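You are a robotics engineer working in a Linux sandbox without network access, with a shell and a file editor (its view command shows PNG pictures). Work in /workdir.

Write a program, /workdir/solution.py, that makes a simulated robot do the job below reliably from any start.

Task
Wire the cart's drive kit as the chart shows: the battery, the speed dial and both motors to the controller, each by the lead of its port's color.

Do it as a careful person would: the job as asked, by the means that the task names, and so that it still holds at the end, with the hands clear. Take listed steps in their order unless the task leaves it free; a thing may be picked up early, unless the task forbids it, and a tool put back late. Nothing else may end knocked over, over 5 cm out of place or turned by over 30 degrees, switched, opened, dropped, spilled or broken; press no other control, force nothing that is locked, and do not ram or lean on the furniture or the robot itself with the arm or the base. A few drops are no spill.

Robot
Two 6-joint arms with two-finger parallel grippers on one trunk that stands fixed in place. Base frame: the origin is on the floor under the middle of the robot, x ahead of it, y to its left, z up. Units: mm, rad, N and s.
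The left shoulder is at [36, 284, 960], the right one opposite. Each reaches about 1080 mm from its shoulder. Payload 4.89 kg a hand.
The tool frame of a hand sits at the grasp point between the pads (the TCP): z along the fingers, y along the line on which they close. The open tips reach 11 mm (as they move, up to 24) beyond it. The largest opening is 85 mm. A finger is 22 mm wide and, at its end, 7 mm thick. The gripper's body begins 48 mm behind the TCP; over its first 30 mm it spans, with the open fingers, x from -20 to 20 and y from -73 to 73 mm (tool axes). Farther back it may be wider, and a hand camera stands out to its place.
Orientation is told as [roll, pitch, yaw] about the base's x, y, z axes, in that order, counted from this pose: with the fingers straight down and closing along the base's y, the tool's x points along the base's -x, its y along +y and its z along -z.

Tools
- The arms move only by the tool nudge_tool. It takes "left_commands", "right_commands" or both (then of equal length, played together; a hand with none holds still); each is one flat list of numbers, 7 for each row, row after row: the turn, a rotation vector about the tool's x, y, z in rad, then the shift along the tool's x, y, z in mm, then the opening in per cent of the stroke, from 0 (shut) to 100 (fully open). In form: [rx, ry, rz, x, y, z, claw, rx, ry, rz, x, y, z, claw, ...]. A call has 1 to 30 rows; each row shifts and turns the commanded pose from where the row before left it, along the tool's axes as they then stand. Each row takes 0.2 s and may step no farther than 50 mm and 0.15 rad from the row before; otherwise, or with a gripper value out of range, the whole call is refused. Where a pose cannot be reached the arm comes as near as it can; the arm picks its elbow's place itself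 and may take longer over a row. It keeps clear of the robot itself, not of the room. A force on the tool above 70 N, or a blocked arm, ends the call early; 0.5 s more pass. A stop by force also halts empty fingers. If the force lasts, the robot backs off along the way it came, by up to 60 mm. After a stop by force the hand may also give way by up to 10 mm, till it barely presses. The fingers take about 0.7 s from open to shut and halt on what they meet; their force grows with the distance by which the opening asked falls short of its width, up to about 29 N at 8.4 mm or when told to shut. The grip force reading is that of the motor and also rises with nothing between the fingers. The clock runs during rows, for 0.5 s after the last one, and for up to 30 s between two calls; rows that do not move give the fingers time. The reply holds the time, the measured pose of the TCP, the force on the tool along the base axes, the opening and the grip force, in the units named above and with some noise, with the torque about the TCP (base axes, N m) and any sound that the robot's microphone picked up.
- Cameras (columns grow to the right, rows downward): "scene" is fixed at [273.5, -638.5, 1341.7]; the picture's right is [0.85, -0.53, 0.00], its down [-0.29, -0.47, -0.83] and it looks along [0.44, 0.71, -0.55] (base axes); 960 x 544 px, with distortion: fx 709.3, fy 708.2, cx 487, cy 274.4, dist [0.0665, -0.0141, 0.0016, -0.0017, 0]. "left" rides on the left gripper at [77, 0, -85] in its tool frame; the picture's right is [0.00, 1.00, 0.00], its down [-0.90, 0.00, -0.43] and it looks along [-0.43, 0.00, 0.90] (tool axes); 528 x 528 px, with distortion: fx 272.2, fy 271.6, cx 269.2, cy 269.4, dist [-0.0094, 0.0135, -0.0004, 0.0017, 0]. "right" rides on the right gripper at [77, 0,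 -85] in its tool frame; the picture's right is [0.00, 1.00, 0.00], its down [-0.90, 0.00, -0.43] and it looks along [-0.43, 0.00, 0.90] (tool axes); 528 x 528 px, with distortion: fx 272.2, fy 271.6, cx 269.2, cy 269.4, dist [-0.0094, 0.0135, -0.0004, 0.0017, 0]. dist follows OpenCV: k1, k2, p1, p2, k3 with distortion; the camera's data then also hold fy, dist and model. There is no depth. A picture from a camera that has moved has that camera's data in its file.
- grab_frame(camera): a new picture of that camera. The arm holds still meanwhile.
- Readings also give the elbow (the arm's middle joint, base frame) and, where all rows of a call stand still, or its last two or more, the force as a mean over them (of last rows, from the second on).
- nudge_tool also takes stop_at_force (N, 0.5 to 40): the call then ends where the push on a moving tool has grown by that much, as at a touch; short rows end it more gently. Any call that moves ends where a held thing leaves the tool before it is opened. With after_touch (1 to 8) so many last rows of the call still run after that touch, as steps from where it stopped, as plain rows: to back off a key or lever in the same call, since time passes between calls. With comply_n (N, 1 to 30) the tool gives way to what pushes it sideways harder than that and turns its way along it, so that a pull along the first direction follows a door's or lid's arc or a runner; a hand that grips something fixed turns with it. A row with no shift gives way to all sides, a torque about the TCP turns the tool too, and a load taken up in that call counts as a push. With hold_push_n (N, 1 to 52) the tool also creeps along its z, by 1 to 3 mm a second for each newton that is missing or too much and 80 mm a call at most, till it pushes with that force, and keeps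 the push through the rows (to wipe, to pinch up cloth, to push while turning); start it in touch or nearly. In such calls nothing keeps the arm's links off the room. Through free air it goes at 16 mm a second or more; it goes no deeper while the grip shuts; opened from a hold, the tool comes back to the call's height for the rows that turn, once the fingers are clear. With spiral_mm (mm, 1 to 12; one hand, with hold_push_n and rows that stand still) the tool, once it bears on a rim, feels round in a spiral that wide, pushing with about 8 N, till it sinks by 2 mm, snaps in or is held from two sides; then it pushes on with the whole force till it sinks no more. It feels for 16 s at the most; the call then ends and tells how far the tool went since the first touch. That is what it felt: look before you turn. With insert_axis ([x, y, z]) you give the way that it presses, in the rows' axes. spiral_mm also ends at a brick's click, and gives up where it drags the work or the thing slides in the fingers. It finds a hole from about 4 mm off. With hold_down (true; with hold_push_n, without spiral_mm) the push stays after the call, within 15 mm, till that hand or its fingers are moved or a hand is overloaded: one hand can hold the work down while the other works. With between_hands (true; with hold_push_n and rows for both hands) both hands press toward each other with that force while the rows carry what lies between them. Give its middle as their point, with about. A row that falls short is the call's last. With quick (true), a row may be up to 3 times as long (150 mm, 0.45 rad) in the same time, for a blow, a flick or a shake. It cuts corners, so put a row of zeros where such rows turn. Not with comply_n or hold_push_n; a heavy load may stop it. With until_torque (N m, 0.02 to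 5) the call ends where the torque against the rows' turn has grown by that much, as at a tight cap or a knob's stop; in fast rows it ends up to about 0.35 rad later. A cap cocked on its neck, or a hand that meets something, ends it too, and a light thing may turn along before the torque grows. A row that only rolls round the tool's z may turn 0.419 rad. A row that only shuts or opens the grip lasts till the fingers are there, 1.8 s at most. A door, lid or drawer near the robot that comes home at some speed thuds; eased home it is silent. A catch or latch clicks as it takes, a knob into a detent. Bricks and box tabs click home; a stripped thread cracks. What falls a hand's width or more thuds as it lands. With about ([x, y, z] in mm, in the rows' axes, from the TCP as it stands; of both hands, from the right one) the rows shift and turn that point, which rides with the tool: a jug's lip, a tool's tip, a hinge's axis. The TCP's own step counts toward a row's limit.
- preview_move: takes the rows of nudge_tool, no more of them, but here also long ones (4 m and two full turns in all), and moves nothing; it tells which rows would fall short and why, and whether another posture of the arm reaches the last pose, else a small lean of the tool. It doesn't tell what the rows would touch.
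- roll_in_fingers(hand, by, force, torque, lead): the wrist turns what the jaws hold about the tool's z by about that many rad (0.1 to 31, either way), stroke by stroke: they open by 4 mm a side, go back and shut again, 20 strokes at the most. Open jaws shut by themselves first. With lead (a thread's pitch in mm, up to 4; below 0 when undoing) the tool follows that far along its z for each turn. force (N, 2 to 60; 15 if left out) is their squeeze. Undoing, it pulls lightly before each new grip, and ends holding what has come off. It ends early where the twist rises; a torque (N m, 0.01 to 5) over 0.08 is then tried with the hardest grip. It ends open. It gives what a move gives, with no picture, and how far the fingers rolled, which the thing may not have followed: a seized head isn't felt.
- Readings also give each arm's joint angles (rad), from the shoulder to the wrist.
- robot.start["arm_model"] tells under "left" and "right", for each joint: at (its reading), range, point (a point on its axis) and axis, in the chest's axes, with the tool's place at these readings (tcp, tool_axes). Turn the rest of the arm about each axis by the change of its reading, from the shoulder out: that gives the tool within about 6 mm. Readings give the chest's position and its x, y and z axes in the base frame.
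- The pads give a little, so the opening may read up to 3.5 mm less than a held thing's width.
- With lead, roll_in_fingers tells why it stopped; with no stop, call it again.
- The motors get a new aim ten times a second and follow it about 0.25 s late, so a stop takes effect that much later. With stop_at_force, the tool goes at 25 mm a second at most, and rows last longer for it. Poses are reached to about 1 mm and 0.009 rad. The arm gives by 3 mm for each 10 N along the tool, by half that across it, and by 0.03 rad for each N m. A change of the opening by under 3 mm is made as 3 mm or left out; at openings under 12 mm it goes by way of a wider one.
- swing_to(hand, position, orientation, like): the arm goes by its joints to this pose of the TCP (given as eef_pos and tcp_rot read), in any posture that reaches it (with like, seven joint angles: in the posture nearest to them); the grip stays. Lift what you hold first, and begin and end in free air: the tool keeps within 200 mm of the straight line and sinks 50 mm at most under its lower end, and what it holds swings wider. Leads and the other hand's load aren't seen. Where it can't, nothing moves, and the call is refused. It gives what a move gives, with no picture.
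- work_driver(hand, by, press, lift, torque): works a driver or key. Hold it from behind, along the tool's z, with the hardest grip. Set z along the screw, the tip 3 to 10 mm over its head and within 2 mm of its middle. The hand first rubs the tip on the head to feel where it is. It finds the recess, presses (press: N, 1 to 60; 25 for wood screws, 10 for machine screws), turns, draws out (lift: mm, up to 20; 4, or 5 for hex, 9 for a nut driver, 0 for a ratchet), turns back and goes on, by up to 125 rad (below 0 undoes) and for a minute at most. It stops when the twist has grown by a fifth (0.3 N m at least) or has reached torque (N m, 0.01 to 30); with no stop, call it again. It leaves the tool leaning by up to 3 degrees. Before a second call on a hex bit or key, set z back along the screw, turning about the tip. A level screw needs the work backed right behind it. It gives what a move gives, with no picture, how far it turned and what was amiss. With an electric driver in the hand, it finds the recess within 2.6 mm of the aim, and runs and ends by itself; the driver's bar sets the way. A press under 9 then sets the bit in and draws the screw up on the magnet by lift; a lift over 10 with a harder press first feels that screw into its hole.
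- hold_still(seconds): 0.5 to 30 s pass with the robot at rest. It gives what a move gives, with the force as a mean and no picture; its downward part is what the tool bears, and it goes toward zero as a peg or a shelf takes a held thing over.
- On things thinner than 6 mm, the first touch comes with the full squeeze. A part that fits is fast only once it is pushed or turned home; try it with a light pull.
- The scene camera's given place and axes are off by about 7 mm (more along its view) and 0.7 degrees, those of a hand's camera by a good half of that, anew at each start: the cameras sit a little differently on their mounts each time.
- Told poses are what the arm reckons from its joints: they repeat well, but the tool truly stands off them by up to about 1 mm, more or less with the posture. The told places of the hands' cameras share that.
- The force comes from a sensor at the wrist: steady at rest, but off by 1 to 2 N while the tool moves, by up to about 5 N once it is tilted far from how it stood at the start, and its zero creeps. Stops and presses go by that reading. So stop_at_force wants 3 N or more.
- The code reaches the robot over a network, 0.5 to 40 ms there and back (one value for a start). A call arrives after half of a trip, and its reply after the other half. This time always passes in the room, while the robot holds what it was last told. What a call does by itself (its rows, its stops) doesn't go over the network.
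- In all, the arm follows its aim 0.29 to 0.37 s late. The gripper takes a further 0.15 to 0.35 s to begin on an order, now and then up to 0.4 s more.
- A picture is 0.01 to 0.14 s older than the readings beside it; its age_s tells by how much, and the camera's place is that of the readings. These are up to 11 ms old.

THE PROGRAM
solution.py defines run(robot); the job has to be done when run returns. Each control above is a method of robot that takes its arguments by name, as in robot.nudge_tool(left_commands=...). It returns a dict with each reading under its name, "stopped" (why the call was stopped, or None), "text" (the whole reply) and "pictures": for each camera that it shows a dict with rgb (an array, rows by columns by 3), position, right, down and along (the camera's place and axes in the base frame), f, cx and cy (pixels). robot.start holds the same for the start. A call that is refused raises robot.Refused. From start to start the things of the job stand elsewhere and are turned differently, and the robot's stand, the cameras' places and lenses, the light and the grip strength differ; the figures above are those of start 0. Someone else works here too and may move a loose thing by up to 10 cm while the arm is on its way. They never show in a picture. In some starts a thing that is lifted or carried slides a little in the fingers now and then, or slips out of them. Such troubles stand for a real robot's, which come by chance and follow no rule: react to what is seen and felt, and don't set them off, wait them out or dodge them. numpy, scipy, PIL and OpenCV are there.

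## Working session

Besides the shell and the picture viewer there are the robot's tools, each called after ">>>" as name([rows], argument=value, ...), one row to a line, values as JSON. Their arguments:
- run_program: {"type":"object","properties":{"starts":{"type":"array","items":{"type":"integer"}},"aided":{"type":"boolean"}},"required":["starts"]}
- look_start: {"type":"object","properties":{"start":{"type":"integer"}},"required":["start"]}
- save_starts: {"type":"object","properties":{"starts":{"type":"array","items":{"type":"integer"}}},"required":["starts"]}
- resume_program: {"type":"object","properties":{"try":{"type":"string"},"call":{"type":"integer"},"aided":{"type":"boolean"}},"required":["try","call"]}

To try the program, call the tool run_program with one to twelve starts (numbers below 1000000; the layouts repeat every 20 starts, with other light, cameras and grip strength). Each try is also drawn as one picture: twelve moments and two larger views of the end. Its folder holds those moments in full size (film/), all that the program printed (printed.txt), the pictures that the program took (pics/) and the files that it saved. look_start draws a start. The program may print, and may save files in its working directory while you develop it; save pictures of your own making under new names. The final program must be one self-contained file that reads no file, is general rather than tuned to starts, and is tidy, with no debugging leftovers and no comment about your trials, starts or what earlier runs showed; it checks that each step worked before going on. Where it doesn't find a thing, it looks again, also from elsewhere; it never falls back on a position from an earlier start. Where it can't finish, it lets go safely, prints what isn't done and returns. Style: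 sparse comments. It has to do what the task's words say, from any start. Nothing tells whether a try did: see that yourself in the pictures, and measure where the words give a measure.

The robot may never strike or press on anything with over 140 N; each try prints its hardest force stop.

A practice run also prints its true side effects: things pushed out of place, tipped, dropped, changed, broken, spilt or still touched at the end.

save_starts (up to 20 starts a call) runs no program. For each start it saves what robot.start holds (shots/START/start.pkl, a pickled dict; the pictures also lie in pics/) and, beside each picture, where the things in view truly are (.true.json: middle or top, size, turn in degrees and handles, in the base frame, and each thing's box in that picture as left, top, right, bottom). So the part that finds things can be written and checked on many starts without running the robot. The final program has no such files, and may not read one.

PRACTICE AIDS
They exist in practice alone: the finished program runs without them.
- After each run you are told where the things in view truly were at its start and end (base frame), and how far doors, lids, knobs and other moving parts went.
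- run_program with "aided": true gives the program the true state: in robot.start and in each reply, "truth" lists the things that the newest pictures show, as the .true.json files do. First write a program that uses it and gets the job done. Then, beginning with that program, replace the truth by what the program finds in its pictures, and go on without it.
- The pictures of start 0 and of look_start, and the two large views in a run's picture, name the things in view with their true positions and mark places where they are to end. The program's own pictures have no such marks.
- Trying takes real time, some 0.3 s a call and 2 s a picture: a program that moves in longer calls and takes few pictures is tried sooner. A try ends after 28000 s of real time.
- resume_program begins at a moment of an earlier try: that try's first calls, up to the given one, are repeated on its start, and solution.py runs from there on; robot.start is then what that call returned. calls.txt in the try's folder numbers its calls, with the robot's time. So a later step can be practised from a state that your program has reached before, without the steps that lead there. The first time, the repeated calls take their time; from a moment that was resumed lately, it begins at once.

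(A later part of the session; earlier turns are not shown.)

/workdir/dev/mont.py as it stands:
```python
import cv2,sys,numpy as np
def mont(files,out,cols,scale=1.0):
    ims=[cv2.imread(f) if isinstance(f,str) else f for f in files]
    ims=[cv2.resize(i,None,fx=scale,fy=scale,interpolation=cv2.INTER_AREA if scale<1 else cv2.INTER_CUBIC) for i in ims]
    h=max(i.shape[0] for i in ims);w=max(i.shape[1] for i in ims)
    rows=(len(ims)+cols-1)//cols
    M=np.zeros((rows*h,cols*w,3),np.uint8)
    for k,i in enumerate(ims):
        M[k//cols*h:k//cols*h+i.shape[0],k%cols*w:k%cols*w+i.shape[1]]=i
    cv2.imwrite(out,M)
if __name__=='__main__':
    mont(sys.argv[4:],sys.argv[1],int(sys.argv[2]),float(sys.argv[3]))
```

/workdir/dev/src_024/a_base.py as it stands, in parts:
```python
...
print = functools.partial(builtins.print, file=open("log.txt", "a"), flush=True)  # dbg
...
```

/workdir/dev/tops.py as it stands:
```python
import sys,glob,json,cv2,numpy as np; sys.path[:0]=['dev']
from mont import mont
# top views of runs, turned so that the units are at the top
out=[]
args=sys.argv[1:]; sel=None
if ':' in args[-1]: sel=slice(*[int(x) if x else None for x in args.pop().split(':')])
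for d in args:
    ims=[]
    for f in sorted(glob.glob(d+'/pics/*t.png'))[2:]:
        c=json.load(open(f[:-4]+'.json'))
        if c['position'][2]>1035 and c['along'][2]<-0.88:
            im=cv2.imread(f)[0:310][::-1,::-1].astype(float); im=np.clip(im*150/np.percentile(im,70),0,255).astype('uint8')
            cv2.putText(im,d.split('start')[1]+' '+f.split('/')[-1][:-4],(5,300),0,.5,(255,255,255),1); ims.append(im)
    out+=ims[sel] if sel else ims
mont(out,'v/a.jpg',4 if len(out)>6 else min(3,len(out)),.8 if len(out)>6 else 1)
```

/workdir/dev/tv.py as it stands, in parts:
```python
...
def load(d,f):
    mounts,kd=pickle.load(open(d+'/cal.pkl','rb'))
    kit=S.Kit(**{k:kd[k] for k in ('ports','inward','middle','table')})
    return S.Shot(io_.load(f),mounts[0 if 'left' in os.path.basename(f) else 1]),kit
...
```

View /workdir/v/ends_025.jpg

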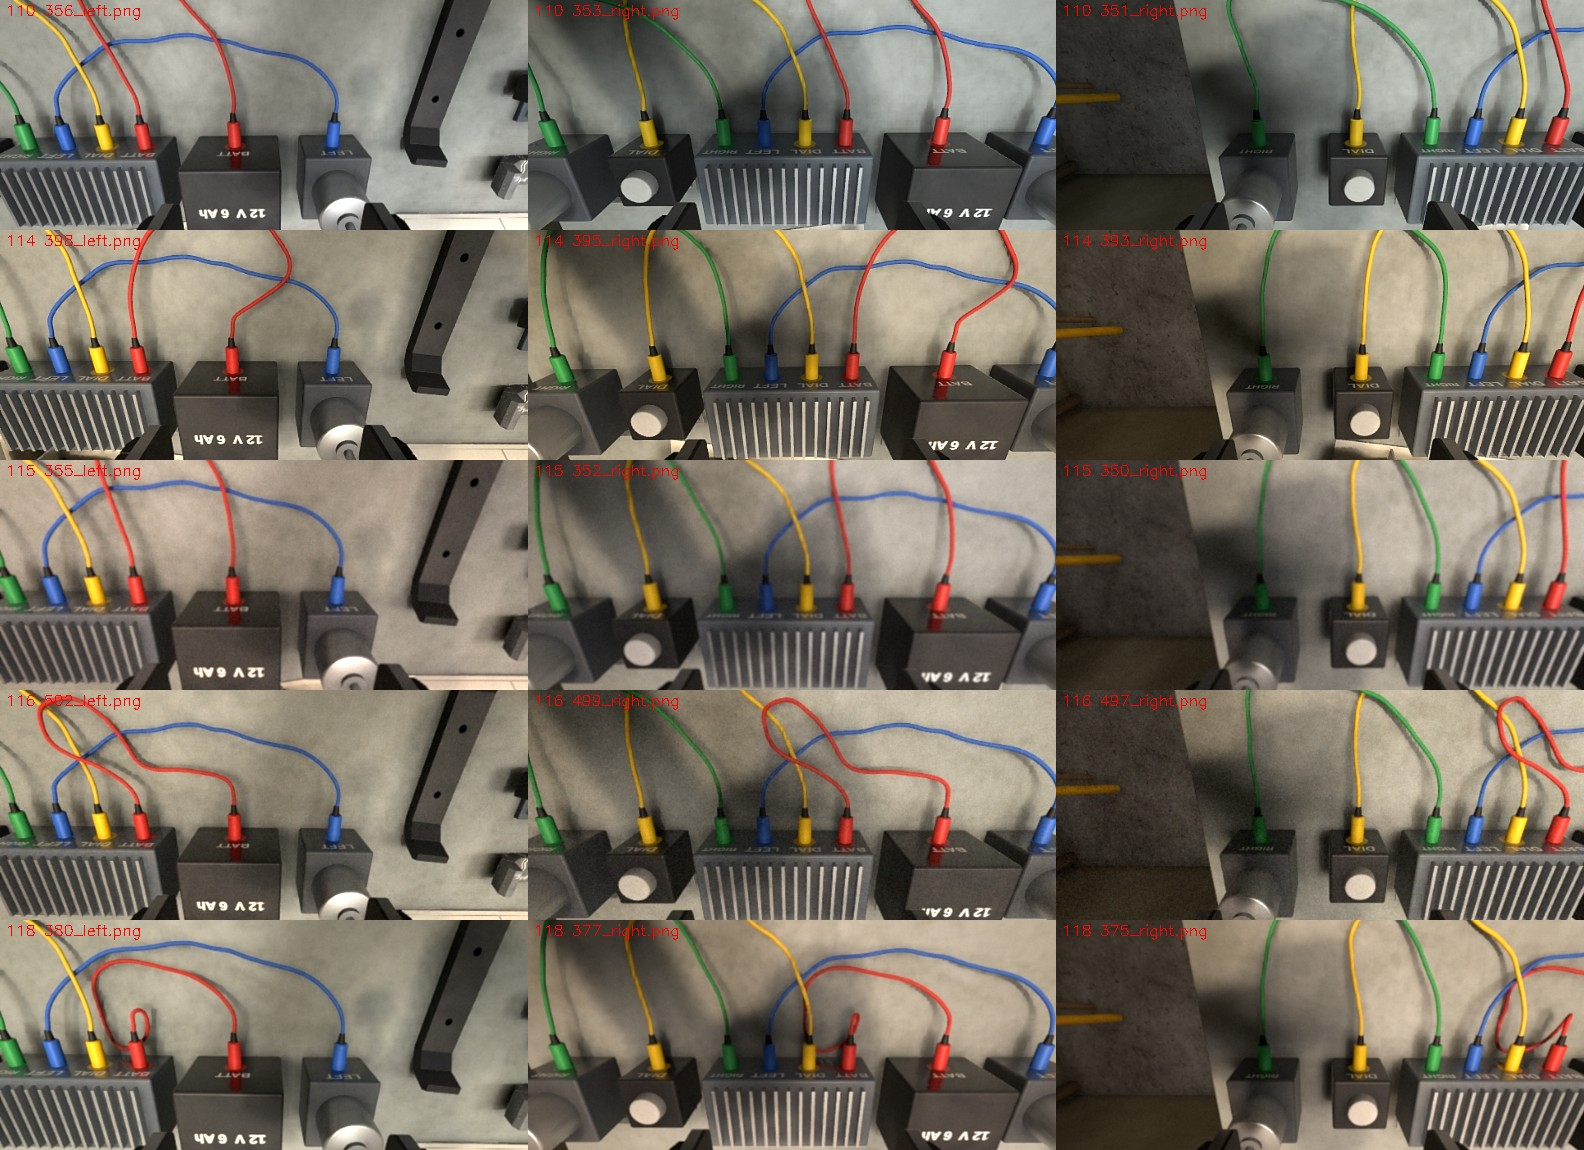

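```bash
cd /workdir && python - <<'E'
import glob,json,numpy as np
for d in sorted(glob.glob('runs/024_start*')+glob.glob('runs/025_start*')):
    seq=[]
    fs=sorted(glob.glob(d+'/pics/*t.json'))[2:]
    for f in fs[18:]:
        c=json.load(open(f)); p=c['position']; a=c['along']
        if p[2]>1035 and a[2]<-0.88: k='v'
        elif p[2]<890 and abs(c['right'][0])<0.08 and a[2]<-0.9: k='A'
        else: k='h'
        seq.append(k)
    s=''.join(seq)
    print(d[-3:],len(fs),'aims',s.count('A'),'hovers',s.count('h'),s)
E
python dev/tops.py runs/025_start116
```

```text
100 63 aims 0 hovers 21 vvhvhvvhhvhvhhvhvhhvvvvhvvhhvhhvhhvhhvvvhhvvv
101 54 aims 0 hovers 17 vhvvvhhvhhvhhvvvvhhvhhvhhvhhvvvhhvvv
102 61 aims 0 hovers 19 vvhvvhhvhhvhhvvvvvvhvvhhvhhvhhvhhvvvhvhhvvv
103 57 aims 0 hovers 18 vvhvvhhvhhvhhvvvvhvvhhvhhvhhvhhvvvhhvvv
104 59 aims 0 hovers 19 vvhvvhvhhvhhvhhvvvvhvvhhvhhvhhvhhvvvhhvvv
105 56 aims 0 hovers 18 vvhvvhhvhvhhvhhvvvvhhvhhvhhvhhvvvhhvvv
106 66 aims 0 hovers 21 vhvhvvhvhvvhhvhhvhhvvvvvvvhvhhvhhvhhvhhvhhvvvvvv
107 55 aims 0 hovers 19 vhvvhvvhhvhvhhvhhvvvhhvhhvhhvhhvhhvvv
108 60 aims 0 hovers 19 vvhvhvvhhvhhvhhvvvvvvhhvhvhhvhhvhhvvvhhvvv
109 63 aims 0 hovers 20 vvhvhvvhhvhvhhvhhvvvvhvvhhvhhvhhvhhvvvvvhhvvv
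110 58 aims 0 hovers 18 vhvvvhhvhhvhhvvvvvvvhhvhhvhhvhhvvvhhhvvv
111 56 aims 0 hovers 18 vvhvvhhvhhvhhvvvvhhvhvhhvhhvhhvvvhhvvv
112 61 aims 0 hovers 20 vhvvhvvhhvhvhhvhhvvvvhvvhhvhhvhhvhhvvvhhvvv
113 61 aims 0 hovers 23 vhvvhvvhhvhvhvhvhvhhvhhvhvhhvhhvhhvhhvhhvvv
114 67 aims 0 hovers 20 vhvvhvhvvhhvvvvhhvhvhhvhhvhhvhhvhhvvvvvvvvvvhhvvv
115 59 aims 0 hovers 18 vhvvhvvhhvhhvhhvvvvvvvhhvhhvhhvhhvvvhhvvv
116 77 aims 0 hovers 25 vhvvhvvhhhvhhvhhvvvvvvhhhhvvvvvvhvvhhvhvhhvhhvhhvvvhhvvvvvv
117 55 aims 0 hovers 17 vvvhhvhhvhhvvvvhvvhhvhhvhhvhhvvvhhvvv
118 60 aims 0 hovers 20 vhvhvvhvvhhvhhvhhvvvvvvhvhhvhhvhhvhhvhhvvv
119 54 aims 0 hovers 18 vhvvhvvhhvhhvhhvvvvhhvhhvhhvhhvhhvvv
```

View /workdir/v/a.jpg

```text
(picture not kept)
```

```bash
cd /workdir && python - <<'E'
import glob,json,cv2,numpy as np,sys
sys.path[:0]=['dev']
from mont import mont
for s,d in ((113,'025'),(106,'024')):
    ims=[]
    for f in sorted(glob.glob(f'runs/{d}_start{s}/pics/*t.png'))[2:]:
        c=json.load(open(f[:-4]+'.json'))
        if c['position'][2]>1035 and c['along'][2]<-0.88:
            im=cv2.imread(f)[0:310][::-1,::-1].astype(float); im=np.clip(im*150/np.percentile(im,70),0,255).astype('uint8')
            cv2.putText(im,f'{s} '+f.split('/')[-1][:-4],(5,300),0,.7,(255,255,255),2); ims.append(im)
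    mont(ims,f'v/t{s}.jpg',5,.6)
E
ls runs/025_start110/pics/*t.png | tail -9; tail -48 runs/025_start110/calls.txt | awk '{printf "%s:%s:%s ",$1,$2,$4}'
```

```text
runs/025_start110/pics/294_left.png
runs/025_start110/pics/296_left.png
runs/025_start110/pics/314_left.png
runs/025_start110/pics/316_left.png
runs/025_start110/pics/326_left.png
runs/025_start110/pics/338_left.png
runs/025_start110/pics/351_right.png
runs/025_start110/pics/353_right.png
runs/025_start110/pics/356_left.png
267:494.2:nudge_tool 268:495.1:nudge_tool 269:496.6:nudge_tool 270:498.0:nudge_tool 271:500.7:nudge_tool 272:501.8:nudge_tool 273:501.8:grab_frame 274:508.6:nudge_tool 275:508.6:grab_frame 276:509.8:nudge_tool 277:510.7:nudge_tool 278:512.4:nudge_tool 279:514.1:nudge_tool 280:515.0:nudge_tool 281:516.3:nudge_tool 282:525.0:nudge_tool 283:526.7:nudge_tool 284:526.7:grab_frame 285:528.8:nudge_tool 286:529.7:nudge_tool 287:530.6:nudge_tool 288:532.7:nudge_tool 289:534.4:nudge_tool 290:536.1:nudge_tool 291:537.8:nudge_tool 292:539.5:nudge_tool 293:541.7:nudge_tool 294:543.3:nudge_tool 295:543.3:grab_frame 296:545.5:nudge_tool 297:546.3:nudge_tool 298:547.2:nudge_tool 299:549.7:nudge_tool 300:551.4:nudge_tool 301:553.1:nudge_tool 302:554.7:nudge_tool 303:556.4:nudge_tool 304:557.7:nudge_tool 305:559.0:nudge_tool 306:562.3:nudge_tool 307:564.3:nudge_tool 308:564.4:grab_frame 309:566.2:nudge_tool 310:566.3:grab_frame 311:569.4:nudge_tool 312:571.6:nudge_tool 313:571.6:grab_frame 314:573.9:nudge_tool 
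```

View /workdir/v/t113.jpg

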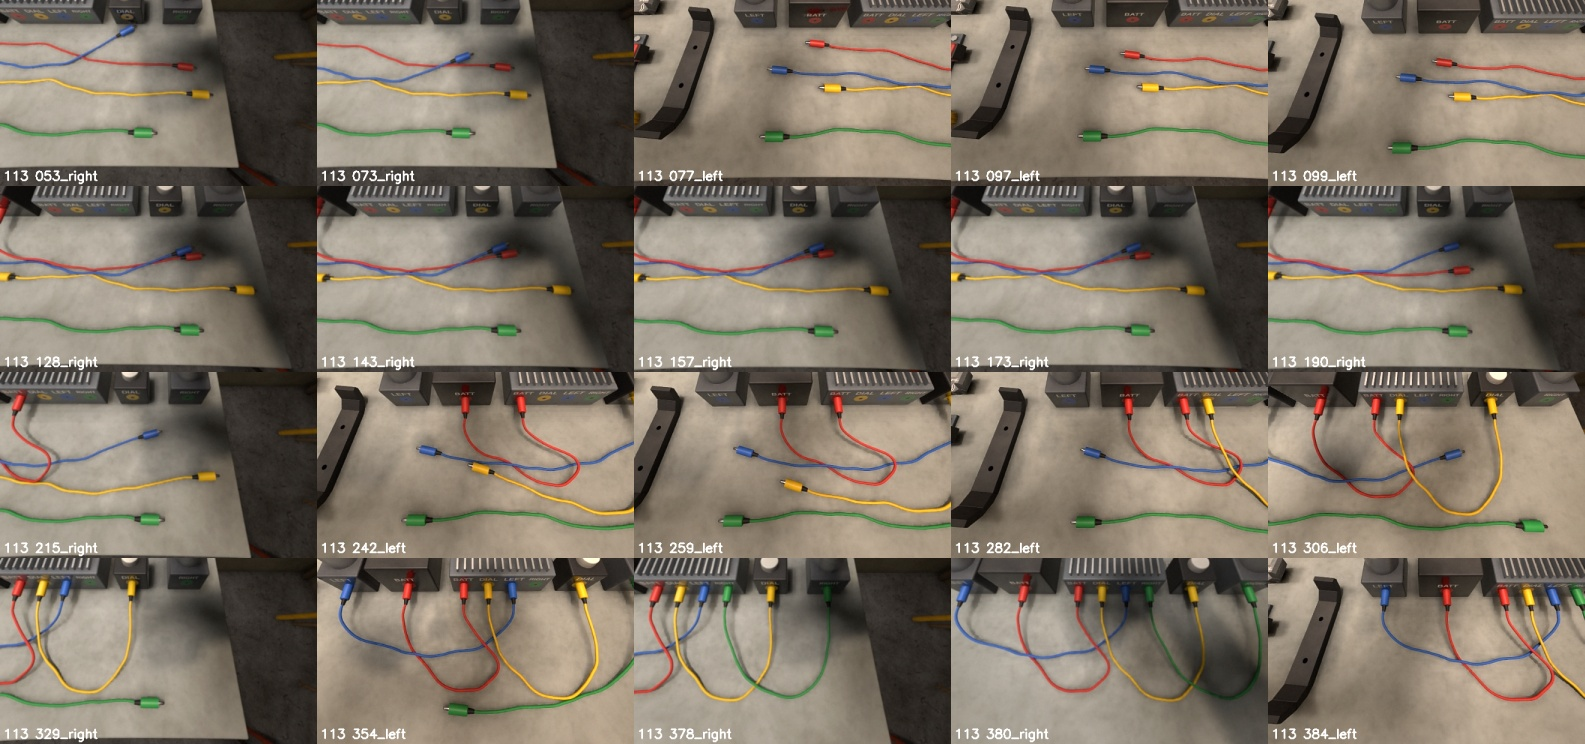

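View /workdir/v/t106.jpg

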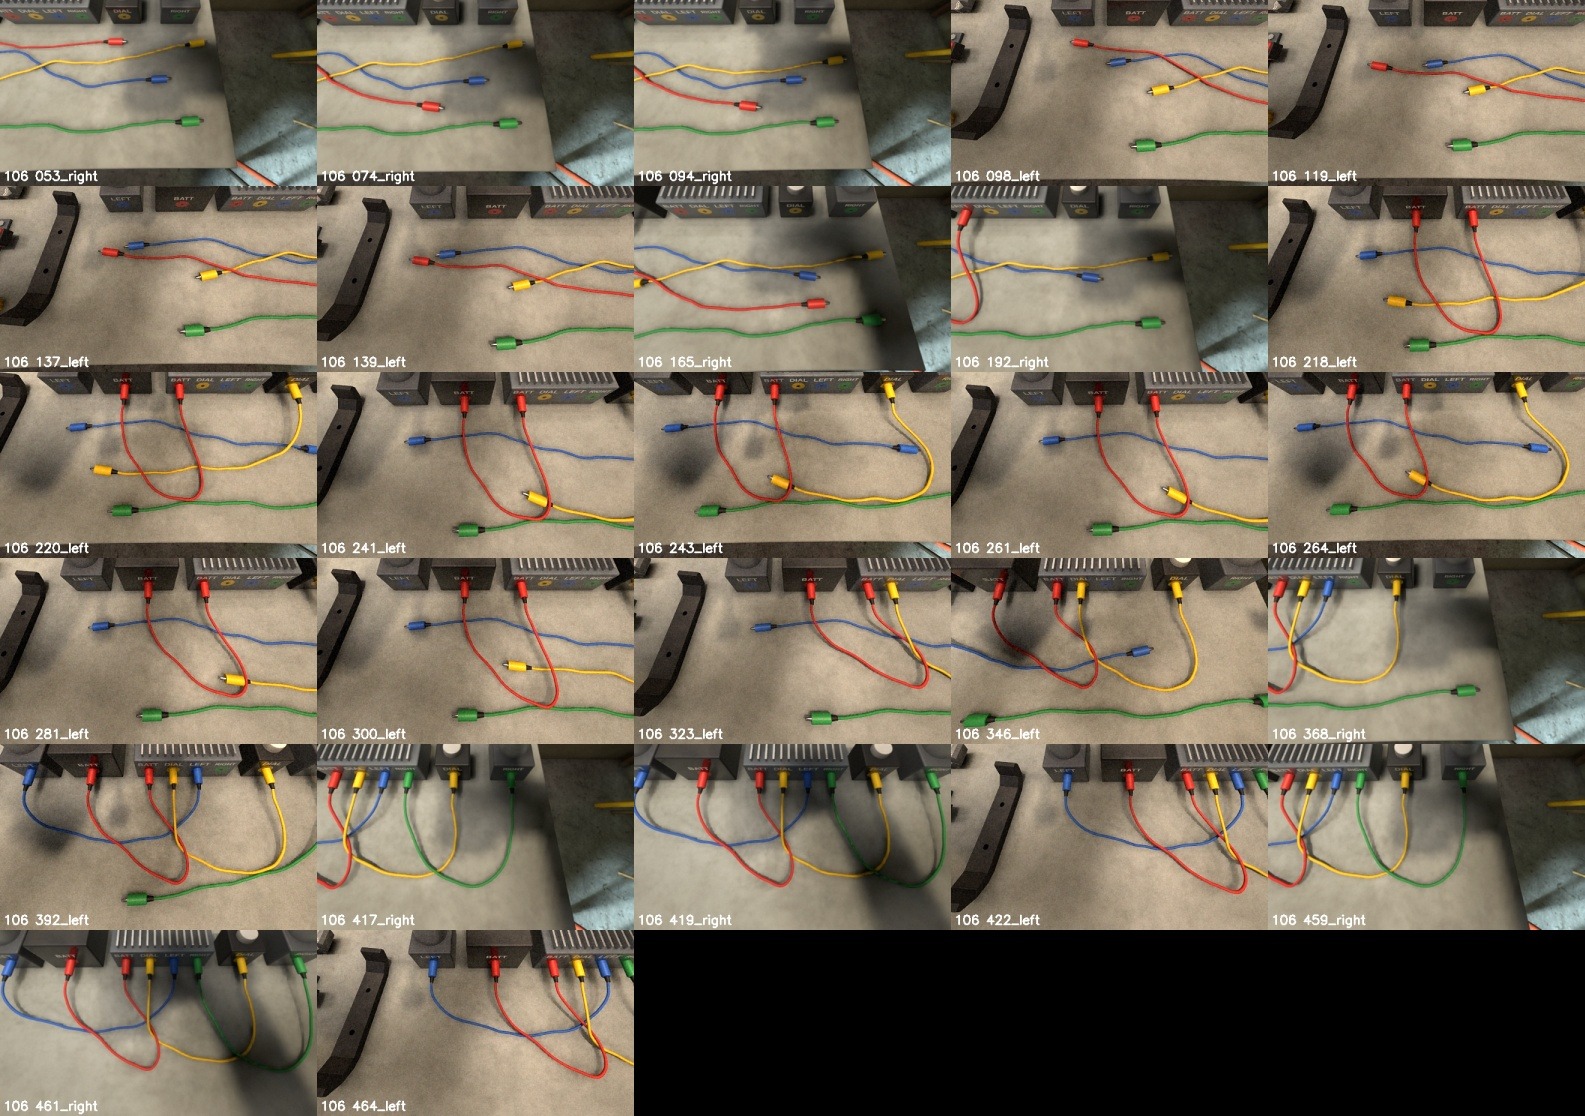

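```bash
cd /workdir && md5sum solution.py runs/024_start100/solution.py runs/025_start119/solution.py && grep -nE "^import|^from|open\(|pickle|truth|dbg" solution.py; python -c "import solution; print('imports ok')"
```

```text
c93ad711cb266e309b6970391611abeb  solution.py
c93ad711cb266e309b6970391611abeb  runs/024_start100/solution.py
c93ad711cb266e309b6970391611abeb  runs/025_start119/solution.py
5:from collections import Counter
6:from dataclasses import dataclass, field, replace
7:from itertools import product
9:import cv2
10:import numpy as np
11:from scipy import ndimage
12:from scipy.optimize import least_squares
13:from scipy.spatial.transform import Rotation
imports ok
```

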